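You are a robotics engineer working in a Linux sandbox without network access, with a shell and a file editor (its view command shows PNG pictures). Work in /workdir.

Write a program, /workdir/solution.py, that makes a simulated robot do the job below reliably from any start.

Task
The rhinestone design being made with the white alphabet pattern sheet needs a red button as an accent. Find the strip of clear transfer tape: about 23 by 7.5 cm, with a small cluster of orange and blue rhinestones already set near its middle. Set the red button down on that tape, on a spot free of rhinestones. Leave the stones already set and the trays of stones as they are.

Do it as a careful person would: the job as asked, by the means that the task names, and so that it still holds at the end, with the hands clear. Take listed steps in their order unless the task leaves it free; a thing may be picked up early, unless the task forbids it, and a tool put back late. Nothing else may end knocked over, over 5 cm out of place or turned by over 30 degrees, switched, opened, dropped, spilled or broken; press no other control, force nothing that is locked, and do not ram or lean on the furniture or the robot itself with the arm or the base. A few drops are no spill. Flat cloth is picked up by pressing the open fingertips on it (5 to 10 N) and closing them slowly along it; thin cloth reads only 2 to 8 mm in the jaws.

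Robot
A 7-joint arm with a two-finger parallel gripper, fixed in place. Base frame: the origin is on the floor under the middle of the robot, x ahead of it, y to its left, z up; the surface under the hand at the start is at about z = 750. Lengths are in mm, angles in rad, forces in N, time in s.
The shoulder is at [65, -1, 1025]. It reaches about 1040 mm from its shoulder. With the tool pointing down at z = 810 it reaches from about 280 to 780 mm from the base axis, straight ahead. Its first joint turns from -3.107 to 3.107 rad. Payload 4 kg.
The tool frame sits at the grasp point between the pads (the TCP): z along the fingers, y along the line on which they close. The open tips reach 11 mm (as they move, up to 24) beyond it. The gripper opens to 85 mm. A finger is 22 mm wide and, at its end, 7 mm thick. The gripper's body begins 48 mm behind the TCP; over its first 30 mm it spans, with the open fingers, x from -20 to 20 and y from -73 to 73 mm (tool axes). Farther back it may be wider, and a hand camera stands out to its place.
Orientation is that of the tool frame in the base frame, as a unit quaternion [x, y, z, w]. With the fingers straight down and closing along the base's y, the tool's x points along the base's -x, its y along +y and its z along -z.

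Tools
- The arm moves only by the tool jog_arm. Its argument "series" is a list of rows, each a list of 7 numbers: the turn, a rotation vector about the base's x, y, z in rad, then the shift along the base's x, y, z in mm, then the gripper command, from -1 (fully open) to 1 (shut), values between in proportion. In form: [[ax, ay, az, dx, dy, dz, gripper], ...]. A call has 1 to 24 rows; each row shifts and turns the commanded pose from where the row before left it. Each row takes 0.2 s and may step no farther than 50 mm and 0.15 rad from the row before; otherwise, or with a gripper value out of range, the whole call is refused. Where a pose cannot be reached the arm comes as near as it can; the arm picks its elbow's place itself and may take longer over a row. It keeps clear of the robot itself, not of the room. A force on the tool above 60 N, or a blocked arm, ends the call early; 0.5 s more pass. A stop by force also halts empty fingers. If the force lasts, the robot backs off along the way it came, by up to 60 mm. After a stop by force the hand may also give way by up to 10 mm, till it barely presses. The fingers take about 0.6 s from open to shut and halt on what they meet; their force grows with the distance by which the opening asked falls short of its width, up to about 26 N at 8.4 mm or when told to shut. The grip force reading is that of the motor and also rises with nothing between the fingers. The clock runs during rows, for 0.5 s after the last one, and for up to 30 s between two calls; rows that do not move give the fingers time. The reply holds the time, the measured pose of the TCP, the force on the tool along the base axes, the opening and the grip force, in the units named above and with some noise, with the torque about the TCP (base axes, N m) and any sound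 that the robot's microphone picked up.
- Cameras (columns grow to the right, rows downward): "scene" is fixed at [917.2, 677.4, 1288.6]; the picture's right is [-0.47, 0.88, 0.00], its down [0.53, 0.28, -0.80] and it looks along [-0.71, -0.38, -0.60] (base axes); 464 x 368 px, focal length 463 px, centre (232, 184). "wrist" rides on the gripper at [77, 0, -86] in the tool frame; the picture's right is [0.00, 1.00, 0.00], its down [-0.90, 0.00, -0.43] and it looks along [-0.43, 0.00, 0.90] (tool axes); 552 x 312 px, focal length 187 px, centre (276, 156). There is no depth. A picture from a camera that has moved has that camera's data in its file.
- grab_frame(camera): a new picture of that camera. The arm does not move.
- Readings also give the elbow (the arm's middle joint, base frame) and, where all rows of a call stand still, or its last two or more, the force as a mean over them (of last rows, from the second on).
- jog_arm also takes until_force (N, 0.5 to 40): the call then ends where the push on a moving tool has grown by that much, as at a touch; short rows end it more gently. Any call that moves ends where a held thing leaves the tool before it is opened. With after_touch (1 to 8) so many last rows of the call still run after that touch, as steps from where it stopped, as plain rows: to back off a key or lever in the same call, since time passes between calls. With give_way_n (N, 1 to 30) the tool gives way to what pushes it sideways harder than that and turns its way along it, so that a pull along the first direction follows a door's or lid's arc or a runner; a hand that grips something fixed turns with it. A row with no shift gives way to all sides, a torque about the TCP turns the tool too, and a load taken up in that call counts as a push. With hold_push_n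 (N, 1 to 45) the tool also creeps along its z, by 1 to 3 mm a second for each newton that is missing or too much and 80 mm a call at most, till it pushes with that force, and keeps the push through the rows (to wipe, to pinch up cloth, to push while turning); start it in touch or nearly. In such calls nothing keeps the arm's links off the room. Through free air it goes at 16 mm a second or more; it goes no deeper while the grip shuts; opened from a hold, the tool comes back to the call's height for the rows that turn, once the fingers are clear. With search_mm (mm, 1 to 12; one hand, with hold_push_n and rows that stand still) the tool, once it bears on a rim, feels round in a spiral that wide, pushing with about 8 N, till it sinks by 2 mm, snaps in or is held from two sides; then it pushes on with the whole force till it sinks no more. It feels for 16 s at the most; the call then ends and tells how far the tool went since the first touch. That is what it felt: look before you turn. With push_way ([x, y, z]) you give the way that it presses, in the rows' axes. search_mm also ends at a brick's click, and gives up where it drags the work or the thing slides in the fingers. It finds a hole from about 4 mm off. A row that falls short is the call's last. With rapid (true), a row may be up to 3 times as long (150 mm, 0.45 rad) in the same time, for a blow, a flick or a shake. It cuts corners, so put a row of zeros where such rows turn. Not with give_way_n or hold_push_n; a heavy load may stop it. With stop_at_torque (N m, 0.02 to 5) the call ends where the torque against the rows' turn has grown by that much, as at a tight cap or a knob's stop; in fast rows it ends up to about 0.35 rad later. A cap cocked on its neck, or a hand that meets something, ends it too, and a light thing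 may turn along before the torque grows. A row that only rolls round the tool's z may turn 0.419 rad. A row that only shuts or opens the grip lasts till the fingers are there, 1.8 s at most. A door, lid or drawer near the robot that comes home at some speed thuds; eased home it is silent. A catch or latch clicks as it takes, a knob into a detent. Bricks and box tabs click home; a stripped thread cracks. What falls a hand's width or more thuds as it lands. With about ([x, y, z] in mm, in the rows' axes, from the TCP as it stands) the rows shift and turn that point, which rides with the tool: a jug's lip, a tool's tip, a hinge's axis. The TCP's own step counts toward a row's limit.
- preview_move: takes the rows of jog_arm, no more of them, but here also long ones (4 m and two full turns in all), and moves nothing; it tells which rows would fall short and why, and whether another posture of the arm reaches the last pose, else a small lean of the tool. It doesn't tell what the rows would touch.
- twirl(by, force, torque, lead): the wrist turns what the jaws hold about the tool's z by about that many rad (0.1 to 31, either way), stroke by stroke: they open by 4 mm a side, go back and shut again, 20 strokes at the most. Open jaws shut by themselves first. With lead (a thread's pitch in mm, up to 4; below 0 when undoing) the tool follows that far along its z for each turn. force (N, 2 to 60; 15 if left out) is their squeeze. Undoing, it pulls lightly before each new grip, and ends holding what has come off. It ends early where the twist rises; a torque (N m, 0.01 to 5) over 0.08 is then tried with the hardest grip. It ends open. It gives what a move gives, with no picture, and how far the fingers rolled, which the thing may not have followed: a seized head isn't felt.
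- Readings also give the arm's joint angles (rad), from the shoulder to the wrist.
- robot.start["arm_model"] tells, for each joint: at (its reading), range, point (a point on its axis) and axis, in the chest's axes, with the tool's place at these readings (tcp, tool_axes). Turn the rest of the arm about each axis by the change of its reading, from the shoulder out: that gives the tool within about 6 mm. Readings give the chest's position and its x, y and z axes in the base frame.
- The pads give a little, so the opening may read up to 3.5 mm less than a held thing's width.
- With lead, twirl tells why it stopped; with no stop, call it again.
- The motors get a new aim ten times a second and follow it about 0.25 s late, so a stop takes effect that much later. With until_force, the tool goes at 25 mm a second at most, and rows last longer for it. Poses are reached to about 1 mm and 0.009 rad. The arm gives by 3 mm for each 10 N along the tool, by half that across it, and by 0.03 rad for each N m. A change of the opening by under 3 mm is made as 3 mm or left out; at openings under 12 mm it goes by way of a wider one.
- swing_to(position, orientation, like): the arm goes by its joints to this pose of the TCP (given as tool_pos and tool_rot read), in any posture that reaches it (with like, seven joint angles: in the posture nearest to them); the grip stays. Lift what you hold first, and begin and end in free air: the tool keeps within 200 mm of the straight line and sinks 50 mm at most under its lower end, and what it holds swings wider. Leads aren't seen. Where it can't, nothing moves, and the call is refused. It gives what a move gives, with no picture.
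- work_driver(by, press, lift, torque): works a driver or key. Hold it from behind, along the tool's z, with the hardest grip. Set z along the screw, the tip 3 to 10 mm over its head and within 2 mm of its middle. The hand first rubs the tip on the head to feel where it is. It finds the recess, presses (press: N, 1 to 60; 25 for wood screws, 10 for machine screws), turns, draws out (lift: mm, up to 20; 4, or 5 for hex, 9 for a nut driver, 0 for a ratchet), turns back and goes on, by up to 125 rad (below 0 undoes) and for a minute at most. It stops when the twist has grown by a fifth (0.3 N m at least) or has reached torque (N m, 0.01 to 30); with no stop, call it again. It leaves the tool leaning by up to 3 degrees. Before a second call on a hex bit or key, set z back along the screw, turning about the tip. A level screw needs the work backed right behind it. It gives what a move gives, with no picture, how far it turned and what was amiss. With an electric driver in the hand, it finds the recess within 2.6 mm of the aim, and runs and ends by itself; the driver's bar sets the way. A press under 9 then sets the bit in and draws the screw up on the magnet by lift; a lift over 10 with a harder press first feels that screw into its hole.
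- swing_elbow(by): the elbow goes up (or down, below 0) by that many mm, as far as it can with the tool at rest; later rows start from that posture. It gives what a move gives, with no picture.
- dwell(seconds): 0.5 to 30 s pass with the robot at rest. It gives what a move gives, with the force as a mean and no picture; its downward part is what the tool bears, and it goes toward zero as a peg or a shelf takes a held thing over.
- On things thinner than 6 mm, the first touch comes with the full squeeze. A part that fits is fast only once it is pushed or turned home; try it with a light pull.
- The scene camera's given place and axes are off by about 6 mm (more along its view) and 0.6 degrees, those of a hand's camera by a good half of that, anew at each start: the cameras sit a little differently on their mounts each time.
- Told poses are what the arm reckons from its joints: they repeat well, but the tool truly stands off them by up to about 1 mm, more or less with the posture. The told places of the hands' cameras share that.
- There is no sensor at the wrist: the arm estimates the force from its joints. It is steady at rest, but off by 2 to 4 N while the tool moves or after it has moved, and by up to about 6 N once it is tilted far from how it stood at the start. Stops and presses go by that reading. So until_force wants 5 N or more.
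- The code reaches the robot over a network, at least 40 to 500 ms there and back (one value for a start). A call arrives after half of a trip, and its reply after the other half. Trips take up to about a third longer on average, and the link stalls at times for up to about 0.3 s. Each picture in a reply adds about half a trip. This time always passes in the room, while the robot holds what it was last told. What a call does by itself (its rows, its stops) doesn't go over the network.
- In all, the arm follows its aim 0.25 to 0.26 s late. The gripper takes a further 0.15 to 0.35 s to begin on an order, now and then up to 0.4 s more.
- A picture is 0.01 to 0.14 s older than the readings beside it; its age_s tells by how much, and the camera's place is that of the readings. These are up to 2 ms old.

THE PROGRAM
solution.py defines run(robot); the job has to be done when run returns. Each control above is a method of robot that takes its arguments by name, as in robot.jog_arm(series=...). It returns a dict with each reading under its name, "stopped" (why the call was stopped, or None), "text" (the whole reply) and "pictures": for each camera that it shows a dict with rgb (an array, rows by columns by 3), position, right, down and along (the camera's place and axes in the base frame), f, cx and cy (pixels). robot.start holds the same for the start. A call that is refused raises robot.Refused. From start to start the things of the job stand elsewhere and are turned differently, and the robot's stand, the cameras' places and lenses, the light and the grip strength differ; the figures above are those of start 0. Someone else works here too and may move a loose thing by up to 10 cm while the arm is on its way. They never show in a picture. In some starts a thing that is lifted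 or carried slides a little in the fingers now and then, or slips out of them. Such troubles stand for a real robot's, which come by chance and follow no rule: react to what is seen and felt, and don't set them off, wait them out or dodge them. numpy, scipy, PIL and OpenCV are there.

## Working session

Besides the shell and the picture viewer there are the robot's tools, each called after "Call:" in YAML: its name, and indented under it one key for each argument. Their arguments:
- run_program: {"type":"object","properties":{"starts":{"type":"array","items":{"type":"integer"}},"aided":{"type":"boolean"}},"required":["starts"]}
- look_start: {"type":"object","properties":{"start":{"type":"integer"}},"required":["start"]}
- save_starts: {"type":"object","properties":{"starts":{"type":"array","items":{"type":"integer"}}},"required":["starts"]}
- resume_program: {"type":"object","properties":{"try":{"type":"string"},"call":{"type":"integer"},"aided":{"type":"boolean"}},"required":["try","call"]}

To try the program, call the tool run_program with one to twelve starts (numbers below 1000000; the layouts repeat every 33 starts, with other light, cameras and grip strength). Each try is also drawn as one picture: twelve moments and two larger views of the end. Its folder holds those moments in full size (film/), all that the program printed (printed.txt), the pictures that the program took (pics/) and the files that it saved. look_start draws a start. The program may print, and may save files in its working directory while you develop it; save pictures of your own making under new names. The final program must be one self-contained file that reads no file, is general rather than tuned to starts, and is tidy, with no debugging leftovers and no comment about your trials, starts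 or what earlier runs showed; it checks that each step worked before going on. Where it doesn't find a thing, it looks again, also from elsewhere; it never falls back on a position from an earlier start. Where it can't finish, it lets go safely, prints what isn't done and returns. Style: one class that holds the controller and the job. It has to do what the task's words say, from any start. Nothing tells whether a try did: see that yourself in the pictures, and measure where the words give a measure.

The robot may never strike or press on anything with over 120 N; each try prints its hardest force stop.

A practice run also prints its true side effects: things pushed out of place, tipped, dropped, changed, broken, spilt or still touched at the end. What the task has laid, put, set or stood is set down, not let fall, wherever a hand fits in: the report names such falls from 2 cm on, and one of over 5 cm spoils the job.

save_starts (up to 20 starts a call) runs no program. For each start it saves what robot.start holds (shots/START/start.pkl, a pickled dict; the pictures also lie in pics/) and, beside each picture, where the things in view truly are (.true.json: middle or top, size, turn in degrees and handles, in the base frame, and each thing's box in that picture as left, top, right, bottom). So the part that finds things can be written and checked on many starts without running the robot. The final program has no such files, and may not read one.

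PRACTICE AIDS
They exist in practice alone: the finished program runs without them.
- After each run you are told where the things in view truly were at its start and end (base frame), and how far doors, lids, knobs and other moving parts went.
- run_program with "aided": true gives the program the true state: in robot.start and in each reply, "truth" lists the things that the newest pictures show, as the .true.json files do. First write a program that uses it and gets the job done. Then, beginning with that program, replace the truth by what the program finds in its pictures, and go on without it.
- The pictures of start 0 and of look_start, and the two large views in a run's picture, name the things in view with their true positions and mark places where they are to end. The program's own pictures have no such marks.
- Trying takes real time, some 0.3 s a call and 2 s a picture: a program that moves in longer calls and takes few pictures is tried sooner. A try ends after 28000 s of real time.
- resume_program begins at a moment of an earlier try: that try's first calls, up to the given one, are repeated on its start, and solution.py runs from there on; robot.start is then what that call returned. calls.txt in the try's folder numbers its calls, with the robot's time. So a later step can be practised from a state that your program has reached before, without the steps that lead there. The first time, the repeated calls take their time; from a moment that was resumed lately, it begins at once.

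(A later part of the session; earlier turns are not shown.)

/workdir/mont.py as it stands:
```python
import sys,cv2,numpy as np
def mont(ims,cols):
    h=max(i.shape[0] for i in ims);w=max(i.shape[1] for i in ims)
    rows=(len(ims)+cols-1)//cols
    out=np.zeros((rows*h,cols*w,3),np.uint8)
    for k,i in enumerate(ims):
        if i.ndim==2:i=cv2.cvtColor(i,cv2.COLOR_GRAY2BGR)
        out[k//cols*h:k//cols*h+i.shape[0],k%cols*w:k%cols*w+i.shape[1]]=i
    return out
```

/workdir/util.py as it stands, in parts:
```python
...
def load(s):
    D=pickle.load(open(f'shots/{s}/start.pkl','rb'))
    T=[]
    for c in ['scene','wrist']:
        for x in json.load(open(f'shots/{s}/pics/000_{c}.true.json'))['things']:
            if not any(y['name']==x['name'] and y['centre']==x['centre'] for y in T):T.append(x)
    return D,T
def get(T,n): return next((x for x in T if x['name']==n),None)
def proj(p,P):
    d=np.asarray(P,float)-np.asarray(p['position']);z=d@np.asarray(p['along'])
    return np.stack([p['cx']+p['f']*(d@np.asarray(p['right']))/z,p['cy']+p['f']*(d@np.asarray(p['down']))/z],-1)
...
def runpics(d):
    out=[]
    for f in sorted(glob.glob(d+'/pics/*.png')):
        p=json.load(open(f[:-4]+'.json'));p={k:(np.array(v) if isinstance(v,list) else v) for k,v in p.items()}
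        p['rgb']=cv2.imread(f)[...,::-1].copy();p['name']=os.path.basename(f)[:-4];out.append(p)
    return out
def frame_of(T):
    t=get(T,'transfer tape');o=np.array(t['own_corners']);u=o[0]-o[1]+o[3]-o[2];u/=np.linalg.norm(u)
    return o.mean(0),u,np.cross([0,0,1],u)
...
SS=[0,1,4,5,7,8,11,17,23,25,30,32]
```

View /workdir/v/a.png

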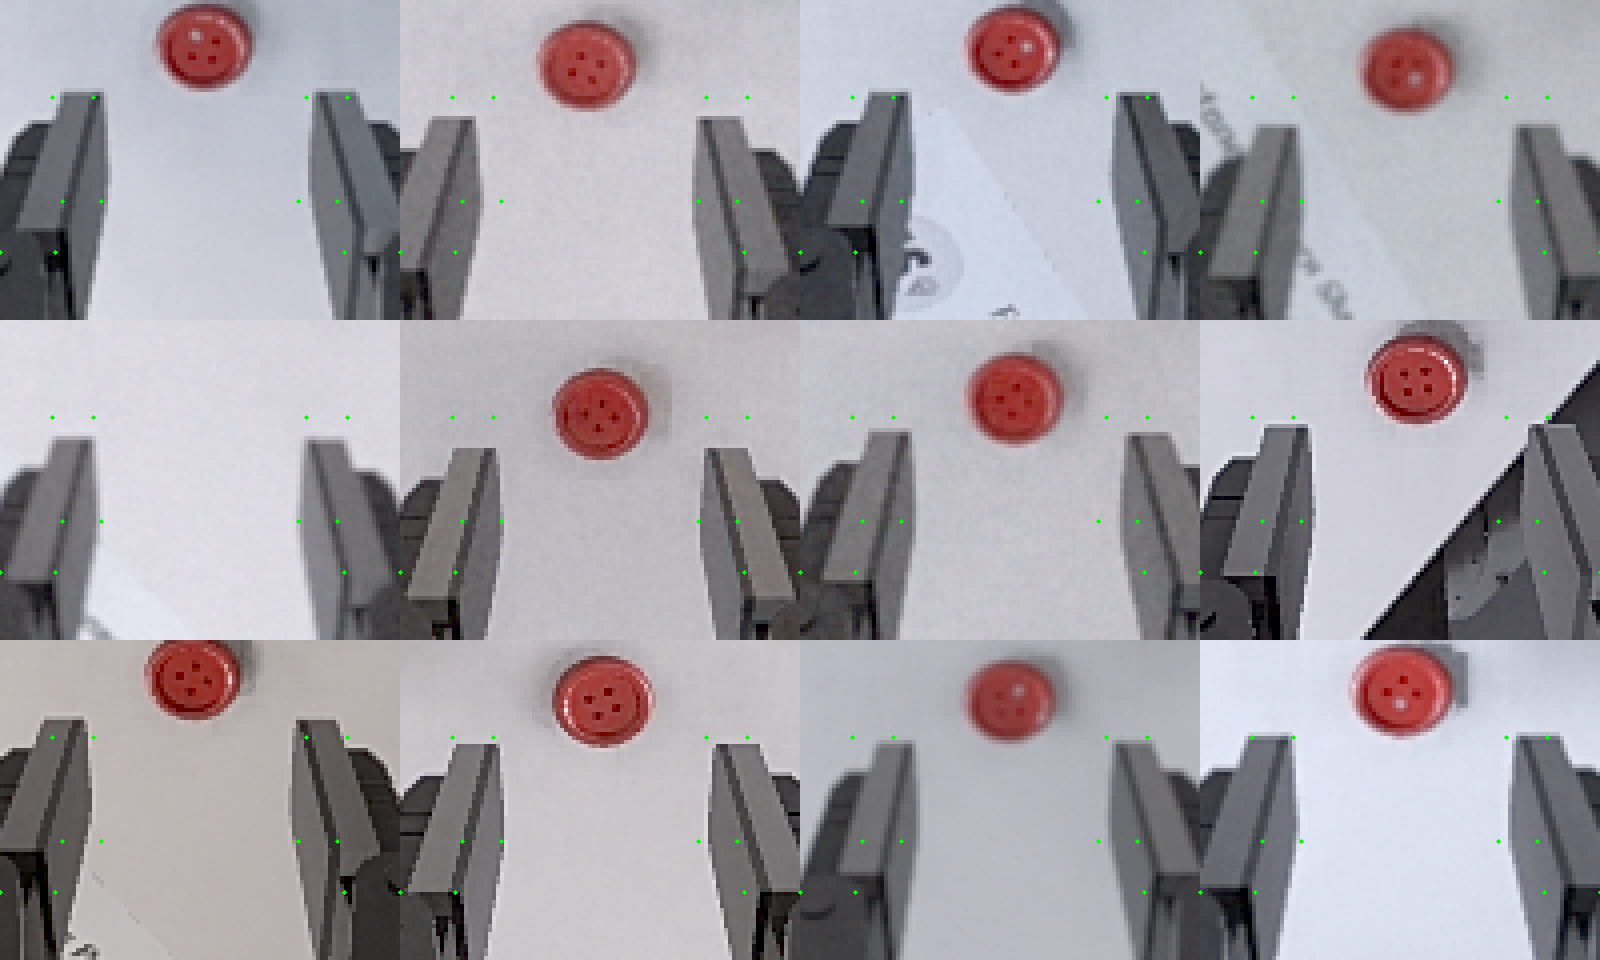

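```bash
cd /workdir; cat > solution.py <<'E'
"""Set the red button down on the clear transfer tape, on a spot free of rhinestones.

Lengths are in mm, angles in rad. Places on the table are (x, y) in the base frame,
heights are measured from the table top.
"""
from types import SimpleNamespace

import cv2
import numpy as np
from scipy.spatial.transform import Rotation


class ButtonOnTape:
    """Finds the tape and the button in pictures, then picks, carries and sets down."""

    # The things.
    TABLE_Z = 750.0
    BUTTON_RADIUS = 11.0
    BUTTON_THICKNESS = 4.0
    TAPE_LENGTH = 228.0
    TAPE_WIDTHS = (62.0, 80.0)
    ALPHABET_SIZE = (196.0, 48.0)
    ROLL_RADIUS = 37.0
    ROLL_HEIGHT = 68.0

    # The hand.
    OPENING = 36.0
    FINGER_HALF_WIDTH = 11.0

    def __init__(self, robot):
        self.robot = robot
        self.mount_shift = np.zeros(3)

    # ------------------------------------------------------------------ geometry

    @staticmethod
    def direction(angle):
        return np.array([np.cos(angle), np.sin(angle)])

    @classmethod
    def axes(cls, angle):
        """Rows: the unit vectors along and across a heading."""
        return np.array([cls.direction(angle), cls.direction(angle + np.pi / 2)])

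    @staticmethod
    def tip_length(opening):
        """How far the fingertips stand beyond the TCP; they swing on a parallelogram."""
        return np.sqrt(57.5 ** 2 - (opening / 2 - 5.5) ** 2) - 33.0

    @staticmethod
    def project(picture, points):
        """Column and row of points; those behind the camera fall outside the picture."""
        rays = points - picture["position"]
        depth = rays @ picture["along"]
        scale = picture["f"] / np.maximum(depth, 1.0)
        cols = picture["cx"] - 0.5 + scale * (rays @ picture["right"])
        rows = picture["cy"] - 0.5 + scale * (rays @ picture["down"])
        return np.where(depth > 1.0, cols, -1.0), rows

    @staticmethod
    def rays(picture, cols, rows):
        """Lines of sight through pixels, scaled to unit depth."""
        right = (np.asarray(cols) + 0.5 - picture["cx"]) / picture["f"]
        down = (np.asarray(rows) + 0.5 - picture["cy"]) / picture["f"]
        return (picture["along"] + np.multiply.outer(right, picture["right"])
                + np.multiply.outer(down, picture["down"]))

    def top_view(self, picture, centre, angle, half_size, pitch, height=0.0):
        """The picture's log brightness, redrawn as a map of a level plane."""
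        u, v = (np.arange(-round(h / pitch), round(h / pitch) + 1) * pitch for h in half_size)
        local = np.stack(np.meshgrid(u, v), axis=-1)
        places = centre + local @ self.axes(angle)
        level = np.full(places.shape[:2] + (1,), self.TABLE_Z + height)
        cols, rows = self.project(picture, np.concatenate([places, level], axis=-1))
        grey = np.log(picture["rgb"].astype(np.float32).mean(axis=2) + 8.0)
        seen = (cols >= 0) & (rows >= 0) & (cols <= grey.shape[1] - 1) & (rows <= grey.shape[0] - 1)
        shade = cv2.remap(grey - np.float32(np.percentile(grey, 90)),
                          np.clip(cols, -1, 9999).astype(np.float32),
                          np.clip(rows, -1, 9999).astype(np.float32),
                          cv2.INTER_LINEAR, borderMode=cv2.BORDER_REPLICATE)
        return SimpleNamespace(shade=shade, seen=seen, places=places, local=local, u=u, v=v,
                               pitch=pitch, rows=rows)

    @staticmethod
    def disc(diameter, pitch):
        size = 2 * round(diameter / pitch / 2) + 1
        return cv2.getStructuringElement(cv2.MORPH_ELLIPSE, (size, size))

    @staticmethod
    def blur(image, sigma, pitch):
        return cv2.GaussianBlur(image.astype(np.float32), (0, 0), sigma / pitch)

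    def ink(self, view, size=12.0):
        """How much darker small marks are than the ground about them, and that ground."""
        shade = self.blur(view.shade, 0.6, view.pitch)
        ground = cv2.morphologyEx(shade, cv2.MORPH_CLOSE, self.disc(size, view.pitch))
        return ground - shade, ground

    # ---------------------------------------------------------------- perception

    def see_buttons(self, picture, height=BUTTON_THICKNESS / 2):
        """Places of the deep red, round, button-sized things in a picture, best first."""
        rgb = picture["rgb"].astype(np.float32)
        grey = rgb.mean(axis=2)
        white = np.median(rgb[grey >= np.percentile(grey, 75)], axis=0)
        rgb *= 200.0 / np.maximum(white, 1.0)
        red = (rgb[..., 0] - rgb[..., 1:].max(axis=2)) / (rgb[..., 0] + 25.0)
        count, labels, stats, _ = cv2.connectedComponentsWithStats((red > 0.22).astype(np.uint8))
        found = []
        for label in range(1, count):
            if stats[label, cv2.CC_STAT_AREA] < 15:
                continue
            blob = labels == label
            redness = np.percentile(red[blob], 80)
            rows, cols = np.nonzero(blob & (red > 0.5 * redness))
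            rays = self.rays(picture, cols, rows)
            if redness < 0.38 or rays[:, 2].max() > -0.1:
                continue
            depth = (self.TABLE_Z + height - picture["position"][2]) / rays[:, 2]
            points = (picture["position"] + depth[:, None] * rays)[:, :2]
            weights = depth ** 3
            place = np.average(points, axis=0, weights=weights)
            sizes = 2 * np.sqrt(np.abs(np.linalg.eigvalsh(np.cov(points.T, aweights=weights))))
            misfit = np.abs(np.log(sizes / self.BUTTON_RADIUS + 1e-3)).max()
            if misfit < 0.4:
                found.append((misfit - redness, place, sizes, redness))
        return sorted(found, key=lambda item: item[0])

    def see_alphabet(self, picture, centre, half_size):
        """The block of dotted letters: a long, evenly marked patch with blank paper beside it."""
        view = self.top_view(picture, centre, 0.0, (half_size, half_size), 1.5)
        ink, ground = self.ink(view, 14.0)
        marked = np.clip((self.blur(np.minimum(ink, 0.3), 4.0, view.pitch) - 0.025) / 0.035, 0, 1)
        marked[ground < -0.9] = -0.5
        marked[~view.seen] = 0.3
        pitch = 2 * view.pitch
        marked, places = marked[::2, ::2], view.places[::2, ::2]
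        length, width = self.ALPHABET_SIZE
        span = np.arange(-40, 41) * pitch
        grid = np.stack(np.meshgrid(span, span), axis=-1)
        best = None
        for angle in np.arange(0, np.pi, np.pi / 60):
            u, v = np.moveaxis(np.abs(grid @ self.axes(angle).T), -1, 0)
            inside = (u < length / 2) & (v < width / 2)
            beside = (u < length / 2 + 12) & (v < width / 2 + 22) & ~(
                (u < length / 2 + 4) & (v < width / 2 + 6))
            score = (cv2.filter2D(marked, -1, (inside / inside.sum()).astype(np.float32))
                     - cv2.filter2D(np.abs(marked), -1, (beside / beside.sum()).astype(np.float32)))
            peak = np.unravel_index(score.argmax(), score.shape)
            if best is None or score[peak] > best.score:
                best = SimpleNamespace(score=float(score[peak]), centre=places[peak], angle=angle)
        return best

    def brightness_steps(self, view, axis):
        """Sharp, faint rises of the bare paper's brightness along an axis of the map.

        Gives the rise and a weight that is zero where print or things are in the way.
        """
        ink, ground = self.ink(view)
        bare = (view.seen & (ground > -1.0) & (ink < 0.06)).astype(np.uint8)
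        bare = cv2.erode(bare, np.ones((3, 3), np.uint8)).astype(np.float32)

        def band(near, far):
            reach = round(max(abs(near), abs(far)) / view.pitch)
            offsets = np.arange(-reach, reach + 1) * view.pitch
            kernel = np.outer((offsets >= near) & (offsets <= far), np.ones(round(4 / view.pitch)))
            kernel = (kernel if axis == 0 else kernel.T).astype(np.float32) / kernel.sum()
            share = cv2.filter2D(bare, -1, kernel)
            return cv2.filter2D(bare * view.shade, -1, kernel) / np.maximum(share, 1e-3), share

        (high, high_share), (low, low_share) = band(0.5, 3.0), band(-3.0, -0.5)
        weight = np.clip(2 * np.minimum(high_share, low_share) - 0.6, 0, 1)
        rise = high - low
        size = (round(4 / view.pitch), 2 * round(10 / view.pitch) + 1)[::1 if axis == 0 else -1]
        slope = cv2.blur(rise * weight, size) / np.maximum(cv2.blur(weight, size), 1e-3)
        return np.clip(rise - slope, -0.02, 0.02) / 0.02, weight

    def see_tape(self, picture, near):
        """The tape as a slightly darker strip with two long, straight, parallel edges."""
        def edges(angle):
            view = self.top_view(picture, near.centre, angle, (150, 90), 0.75)
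            rise, weight = self.brightness_steps(view, 0)
            profile = (rise * weight).sum(axis=1) / (weight.sum(axis=1) + 60)
            gap = view.v[None, :] - view.v[:, None]
            fits = (gap >= self.TAPE_WIDTHS[0]) & (gap <= self.TAPE_WIDTHS[1])
            pair = np.sqrt(np.outer(np.maximum(-profile, 0), np.maximum(profile, 0))) * fits
            low, high = np.unravel_index(pair.argmax(), pair.shape)
            return SimpleNamespace(score=float(pair[low, high]), angle=angle, view=view, low=low,
                                   high=high, along=(rise * weight)[high] - (rise * weight)[low])

        fit = max(map(edges, near.angle + np.radians(np.arange(-12, 12.1, 0.75))),
                  key=lambda fit: fit.score)
        view = fit.view
        rise, weight = (a[fit.low + 4:fit.high - 3] for a in self.brightness_steps(view, 1))
        ends = cv2.dilate(np.abs((rise * weight).sum(axis=0))[None], np.ones((1, 5)))[0]
        half = round(self.TAPE_LENGTH / 2 / view.pitch)
        middles = np.arange(half, len(view.u) - half)
        support = [(fit.along[m - half:m + half] - 0.2).sum() + ends[m - half] + ends[m + half]
                   for m in middles]
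        offset = [view.u[middles[np.argmax(support)]], (view.v[fit.low] + view.v[fit.high]) / 2]
        return SimpleNamespace(score=fit.score, angle=fit.angle,
                               centre=near.centre + offset @ self.axes(fit.angle),
                               width=view.v[fit.high] - view.v[fit.low])
E
cat > t1.py <<'E'
from util import *
import solution,time,sys
J=solution.ButtonOnTape(None)
for s in map(int,sys.argv[1:]):
    D,T=load(s);c,u,v=frame_of(T);b=np.array(get(T,'button')['centre'][:2]);out=f'{s:3d}'
    for cam in ['scene','wrist']:
        p=D['pictures'][cam];t=time.time()
        a=J.see_alphabet(p,np.array([350.,200]),750)
        e=(a.centre-c[:2])@np.array([u[:2],v[:2]]).T-[0,20];da=(np.degrees(a.angle-np.arctan2(u[1],u[0]))+90)%180-90
        out+=f' | {a.score:.2f} {e[0]:5.0f} {e[1]:5.0f} {da:4.0f} '+' '.join(f'[{np.linalg.norm(x[1]-b):.0f} r{x[3]:.2f} {x[2][0]:.1f} {x[2][1]:.1f}]' for x in J.see_buttons(p)).ljust(24)
    print(out)
print(time.time()-t)
E
python3 t1.py $(seq 0 32)
```

```text
  0 | 0.92   -15    -8   -1 [14 r0.62 9.8 10.8]      | 0.62    -4     1    2                         
  1 | 0.96     2    -0   -1 [1 r0.66 10.1 10.6]      | 0.80     2    -0    2 [4 r0.49 9.6 10.3]      
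  2 | 0.86    -3    -3    2 [3 r0.52 10.1 10.7]      | 0.86    10    -5   -1 [9 r0.60 10.3 10.6]     
  3 | 0.74    10    -2    2 [7 r0.55 9.6 9.9]        | 0.81     1     1    2                         
  4 | 0.95    -3     4   -1 [5 r0.63 10.0 10.4]      | 0.76     0     2    2                         
  5 | 0.78    -4   -10   -1 [12 r0.61 10.1 10.4]     | 0.35  -370   153   71                         
  6 | 0.77     2    -1   -1 [4 r0.59 9.7 10.3]       | 0.92    -4     1   -1                         
  7 | 0.79     7    -5    2 [6 r0.69 10.4 10.7]      | 0.61   533    59    5 [4 r0.68 8.5 9.4]       
  8 | 0.94     6    -2   -1 [9 r0.58 10.6 11.7]      | 0.48   679  -105    5 [4 r0.59 10.4 11.0]     
  9 | 0.71    43     7    2 [10 r0.65 9.5 10.1]      | 0.65   -67    -6    5 [2 r0.53 10.0 11.5]     
 10 | 0.87    12    -8    2 [10 r0.64 9.8 10.4]      | 0.56   -72    -8    5                         
 11 | 0.91    13     2    2 [13 r0.60 10.7 11.3]     | 0.64     4    11    2 [7 r0.57 9.4 10.3]      
 12 | 0.88    12     8    2 [10 r0.65 9.4 10.3]      | 0.70   598  -121   -1 [5 r0.70 10.0 10.9]     
 13 | 0.80     8     4    2 [8 r0.58 10.3 11.9]      | 0.68   528  -109    5 [2 r0.60 8.0 10.4]      
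 14 | 0.97    -4    -9   -1 [11 r0.62 10.4 10.7]     | 0.71     7     1    2                         
 15 | 0.82     1     2   -1 [1 r0.66 9.9 10.8]       | 0.70   552    61    2 [3 r0.60 9.4 9.8]       
 16 | 0.88   -21    21   -1 [25 r0.65 10.0 11.5]     | 0.64     6    -2    2 [3 r0.64 8.7 9.6]       
 17 | 0.81     3     1   -1 [1 r0.69 9.8 10.2]       | 0.92     0     4    2 [4 r0.67 9.7 10.1]      
 18 | 0.96    -4    -5   -1 [7 r0.58 10.4 10.5]      | 0.72   500  -115    2                         
 19 | 0.98     3     3   -1 [4 r0.61 10.3 10.7]      | 0.69     0    -3    2 [9 r0.48 9.4 11.3]      
 20 | 0.96    -1    -5   -1 [8 r0.60 10.1 10.5]      | 0.57   567    61    2 [1 r0.56 7.8 8.8]       
 21 | 0.96    -5    19   -1 [16 r0.57 10.2 10.8]     | 0.76     1    -1    2 [2 r0.55 9.1 9.5]       
 22 | 0.94     8     5    2 [9 r0.66 9.9 10.4]       | 0.58   526    66    5 [2 r0.64 9.0 10.2]      
 23 | 0.87    -3    -2    2 [2 r0.49 10.4 10.8]      | 0.63   583  -121   -1 [7 r0.70 9.9 10.7]      
 24 | 0.96    13    -0    2 [12 r0.66 10.2 10.7]     | 0.66     2    -6    2 [7 r0.67 9.1 9.4]       
 25 | 0.83    -0    -7    2 [9 r0.56 9.3 10.9]       | 0.72     2    -0    2 [2 r0.65 10.3 10.4]     
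 26 | 0.96   -16    -8   -1 [16 r0.57 10.1 10.8]     | 0.73     7     2    2                         
 27 | 0.76     3    13    2 [18 r0.66 10.1 10.8]     | 0.59   518    65    5 [2 r0.61 8.6 9.2]       
 28 | 0.93     1     1   -1 [3 r0.69 10.8 12.0]      | 0.52   611  -107    2 [17 r0.68 9.8 11.0]     
 29 | 0.83    -2     3    2 [8 r0.65 10.0 10.3]      | 0.46   139   -70   86 [8 r0.68 9.0 9.9]       
 30 | 0.55     5     4    2 [7 r0.60 8.9 9.2]        | 0.64     2     4    2 [3 r0.60 8.9 9.0]       
 31 | 0.93     5     3   -1 [8 r0.68 10.1 10.7]      | 0.58    -1     5    2 [4 r0.57 9.0 9.8]       
 32 | 0.79    -5     6   -1 [9 r0.47 9.7 10.3]       | 0.52  -143    17  -79 [2 r0.63 8.2 8.7]       
1.779782772064209
```

```bash
cd /workdir; cat > t2.py <<'E'
from util import *
import solution,time,sys
from types import SimpleNamespace as NS
J=solution.ButtonOnTape(None)
for s in SS:
    D,T=load(s);c,u,v=frame_of(T);out=f'{s:3d}';A=np.array([u[:2],v[:2]]);ang=np.arctan2(u[1],u[0])
    P=[p for p in runpics(f'runs/004_start{s}') if 'wrist' in p['name']][1:]
    for i in [1,2,3,4,5]:
        p=P[i];t=time.time()
        a=J.see_alphabet(p,c[:2]+[20,10],200);t1=time.time()
        f=J.see_tape(p,a);t2=time.time()
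        e=(f.centre-c[:2])@A.T;da=(np.degrees(f.angle-ang)+90)%180-90
        out+=f' | {a.score:.2f} {f.score:.2f} {e[0]:3.0f} {e[1]:3.0f} {da:4.1f} w{f.width:.0f}'
    # negatives: the tape search centred on bare table / the blank side
    neg=[J.see_tape(P[i],NS(centre=c[:2]+o@A,angle=ang+da)).score for i,o,da in [(1,np.array([0,-90]),0),(1,np.array([0,0]),1.),(6,np.array([250,0]),.3),(0,np.array([0,130]),0)]]
    print(out,np.round(neg,2))
print(t1-t,t2-t1)
E
python3 t2.py
```

```text
  0 | 0.77 0.58   2   3  0.3 w67 | 0.76 0.48   1   3  0.3 w68 | 0.76 0.55   2   3  0.3 w68 | 0.76 0.49   2   3  0.3 w67 | 0.67 0.53   1   3  0.3 w67 [0.7  0.13 0.17 0.33]
  1 | 0.85 0.57   0  -0 -0.5 w68 | 0.89 0.58  -3  -0 -0.5 w70 | 0.88 0.59  -4  -0  0.3 w70 | 0.87 0.59  -2  -0  0.3 w70 | 0.79 0.57  -2  -0  0.3 w70 [0.59 0.17 0.18 0.23]
  4 | 0.78 0.53   3   2  0.3 w68 | 0.79 0.53   2   2 -0.5 w68 | 0.78 0.56   3   2 -0.5 w68 | 0.78 0.60   2   2  0.3 w67 | 0.69 0.51   2   2 -0.5 w67 [0.66 0.15 0.19 0.3 ]
  5 | 0.76 0.52   2  -2  0.3 w68 | 0.80 0.55  -0  -2 -0.5 w69 | 0.80 0.60   0  -2  0.3 w69 | 0.80 0.58   0  -2  0.3 w69 | 0.75 0.57   0  -2  0.3 w70 [0.51 0.16 0.17 0.17]
  7 | 0.69 0.51  -1  -3 -0.5 w68 | 0.72 0.53  -1  -3 -0.5 w68 | 0.71 0.54  -1  -3 -0.5 w68 | 0.72 0.58  -2  -3 -0.5 w68 | 0.69 0.56  -2  -3 -0.5 w67 [0.5  0.13 0.14 0.28]
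  8 | 0.92 0.57   2  -5 -0.5 w68 | 0.91 0.59   1  -4  0.3 w69 | 0.91 0.59   2  -4  0.3 w69 | 0.91 0.54   1  -4  0.3 w70 | 0.84 0.59   1  -4  0.3 w69 [0.52 0.17 0.18 0.29]
 11 | 0.84 0.53   4   2 -0.5 w69 | 0.85 0.59   3   2 -0.5 w69 | 0.86 0.57   3   2 -0.5 w69 | 0.86 0.61   4   1 -0.5 w70 | 0.79 0.58   4   2 -0.5 w70 [0.64 0.19 0.16 0.36]
 17 | 0.91 0.62   4   3  0.3 w70 | 0.86 0.64   4   3  0.3 w70 | 0.85 0.65   7   2  0.3 w70 | 0.87 0.64   6   3  0.3 w70 | 0.71 0.62   5   3  0.3 w70 [0.52 0.11 0.11 0.31]
 23 | 0.89 0.61  -3   5  0.3 w67 | 0.82 0.59  -3   4 -0.5 w67 | 0.82 0.59  -3   5 -0.5 w66 | 0.82 0.60  -5   4 -0.5 w67 | 0.68 0.58  -4   5 -0.5 w66 [0.52 0.13 0.12 0.29]
 25 | 0.94 0.60   0  -1 -0.5 w69 | 0.92 0.62  -0  -1  0.3 w69 | 0.91 0.60  -1  -1  0.3 w69 | 0.92 0.59  -1  -2 -0.5 w69 | 0.89 0.59  -0  -2  0.3 w70 [0.13 0.15 0.   0.22]
 30 | 0.63 0.56  -1  -2  0.1 w65 | 0.66 0.56  -2  -2  0.1 w64 | 0.64 0.58   0  -2  0.1 w64 | 0.62 0.59  -4  -2  0.1 w65 | 0.62 0.54  -5  -2  0.1 w64 [0.76 0.11 0.19 0.29]
 32 | 0.78 0.60  -0   5 -0.5 w69 | 0.72 0.52   0   5 -0.5 w70 | 0.60 0.41   2   6 -0.5 w71 | 0.76 0.63   2   5 -0.5 w70 | 0.39 0.22  50   5  0.3 w70 [0.61 0.11 0.2  0.15]
0.22969365119934082 0.5127766132354736
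```

```bash
cd /workdir; cat >> solution.py <<'E'

    def see_marks(self, picture, tape):
        """Places on and about the tape that are much darker than the printed dots."""
        view = self.top_view(picture, tape.centre, tape.angle, (150, 70), 0.75)
        ink, _ = self.ink(view)
        ink = self.blur(ink, 0.6, view.pitch)
        on_tape = view.seen & (np.abs(view.local) < [0.4 * self.TAPE_LENGTH, tape.width / 2]).all(axis=2)
        dots = on_tape & (ink > 0.08) & (ink == cv2.dilate(ink, self.disc(3, view.pitch)))
        if dots.sum() < 20:
            return np.empty((0, 2))
        return view, ink / np.median(ink[dots])

    def see_fingertips(self, picture, tool, turn, opening):
        """How far the fingertips stand in the picture from where they should, in pixels."""
        tip = self.tip_length(opening)
        grey = picture["rgb"].astype(np.float32).mean(axis=2)
        shifts = np.stack(np.meshgrid(*[np.arange(-18, 18.1, 0.5)] * 2), axis=-1).reshape(-1, 1, 2)
        across, along = np.linspace(1, 6, 6), np.linspace(-9, 9, 7)

        def brightness(points):
            pixels = np.column_stack(self.project(picture, tool + turn.apply(points)))
            spots = (pixels + shifts).astype(np.float32)
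            return cv2.remap(grey, spots[..., 0], spots[..., 1], cv2.INTER_LINEAR).mean(axis=1)

        contrasts = []
        for side in (-1, 1):
            for edge in (lambda d: [[self.FINGER_HALF_WIDTH + d, side * (opening / 2 + y), tip] for y in across],
                         lambda d: [[x, side * (opening / 2 - d), tip] for x in along]):
                outside, inside = brightness(edge(1.0)), brightness(edge(-1.0))
                contrasts.append((outside - inside) / np.percentile(grey, 90))
        total = np.sum(contrasts, axis=0)
        best = total.argmax()
        return shifts[best, 0], np.array(contrasts)[:, best]
E
cat > t3.py <<'E'
from util import *
import solution,time,sys,re
from types import SimpleNamespace as NS
from scipy.spatial.transform import Rotation as R
J=solution.ButtonOnTape(None)
def toolpose(p):
    Mt=np.array([[0,1,0],[-.9024,0,-.4309],[-.4309,0,.9024]]).T;Mb=np.array([p['right'],p['down'],p['along']]).T
    r=R.from_matrix(Mb@Mt.T);return p['position']-r.apply([77,0,-86]),r
ims=[]
for s in SS:
    D,T=load(s);c,u,v=frame_of(T);out=f'{s:3d}';A=np.array([u[:2],v[:2]]);ang=np.arctan2(u[1],u[0])
    P=[p for p in runpics(f'runs/004_start{s}') if 'wrist' in p['name']][1:]
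    for i in [1,2,5]:
        view,r=J.see_marks(P[i],NS(centre=c[:2],angle=ang,width=68))
        L=view.local;st=(abs(L[...,0]-17)<18)&(abs(L[...,1]-20)<14);ot=(abs(L[...,0])<90)&(abs(L[...,1])<26)&~st
        out+=f' | st {r[st].max():.2f} n{(r[st]>1.45).sum():3d} oth {r[ot].max():.2f}'
        if i==2: ims.append(np.dstack([np.clip(255-r*100,0,255)*(r<1.45)]*2+[np.clip(255-r*100*(r<1.45),0,255)]).astype(np.uint8)[::-1])
    w=float(re.search(r'grip 36.* w ([\d.]+)',open(f'runs/004_start{s}/printed.txt').read()).group(1))
    b=np.array({7:[473,376],11:[580,629]}.get(s,get(T,'button')['centre'][:2]))
    t,r=toolpose(P[7]);sh,con=J.see_fingertips(P[7],t,r,w)
    out+=f' {sh} {con.min():.2f}'
    for i in [6,7,8]:
        p=dict(P[i]);t,r=toolpose(p)
        tipt=np.array([0,0,23.2]);q=t+r.apply(tipt+[11,0,0]);cc,rr=J.project(p,q);ray=J.rays(p,cc+sh[0],rr+sh[1]);z=r.apply([0,0,1])
        seen=p['position']+ray*((q-p['position'])@z)/(ray@z);p['position']=p['position']+q-seen
        B=J.see_buttons(p)
        if B: out+=' '+str(np.round(r.inv().apply([*(B[0][1]-b),0])[:2],1))
    print(out)
cv2.imwrite('v/a.png',mont(ims,3))
E
python3 t3.py
```

```text
  0 | st 2.55 n128 oth 1.18 | st 2.56 n136 oth 1.16 | st 2.90 n154 oth 1.13 [ 2.  -1.5] 0.44 [1.  0.4] [1.7 0.2] [1.5 0.2]
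  1 | st 2.64 n120 oth 1.21 | st 2.39 n124 oth 1.14 | st 2.40 n123 oth 1.12 [-3.5  5. ] 0.43 [ 4.3 -0. ] [2.4 0.4] [1.9 0.4]
  4 | st 2.41 n 96 oth 1.25 | st 2.83 n154 oth 1.16 | st 2.86 n176 oth 1.15 [ 3.5 -1. ] 0.48 [1.5 1.3] [3.  0.6] [2.8 0.4]
  5 | st 2.32 n 99 oth 1.34 | st 2.31 n115 oth 1.22 | st 2.56 n121 oth 1.20 [1.5 7. ] 0.45 [ 3.1 -0.2] [ 2.5 -0.2] [ 2.4 -0.2]
  7 | st 2.41 n 97 oth 1.37 | st 2.83 n153 oth 1.21 | st 2.96 n168 oth 1.21 [0. 5.] 0.41 [ 50.3 -77.4] [ 1.6 -3. ]
  8 | st 2.68 n127 oth 1.18 | st 2.56 n114 oth 1.10 | st 2.45 n135 oth 1.12 [0.5 8. ] 0.51 [2.8 1.2] [2.1 0.5] [2.3 0.4]
 11 | st 2.39 n 97 oth 1.24 | st 2.31 n103 oth 1.14 | st 2.63 n137 oth 1.15 [4.5 3.5] 0.41 [-55.4 -28.5] [-56.1 -30.4] [ 1.2 -0.9]
 17 | st 2.82 n149 oth 1.08 | st 2.61 n160 oth 1.10 | st 2.73 n178 oth 1.12 [3. 2.] 0.10 [5.7 1.4] [3.5 2. ] [0.6 2.1]
 23 | st 2.83 n145 oth 1.09 | st 2.37 n132 oth 1.12 | st 2.97 n152 oth 1.10 [-2.5 -5. ] 0.56 [0.6 0.7] [2.4 0.7] [2.5 0.3]
 25 | st 3.18 n173 oth 1.12 | st 2.84 n148 oth 1.09 | st 2.80 n162 oth 1.10 [1.5 2. ] 0.58 [3.2 0.5] [2.3 0.5] [2.5 0.3]
 30 | st 2.41 n 93 oth 1.34 | st 2.58 n106 oth 1.31 | st 2.67 n132 oth 1.22 [4. 1.] 0.18 [-1.8 -0.4] [ 1.8 -0.2] [ 2.5 -0.1]
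 32 | st 2.57 n116 oth 1.15 | st 2.63 n137 oth 1.13 | st 3.42 n224 oth 1.20 [-1.  -0.5] -0.02 [5.3 0.6] [3.2 0.7] [2.1 1.3]
```

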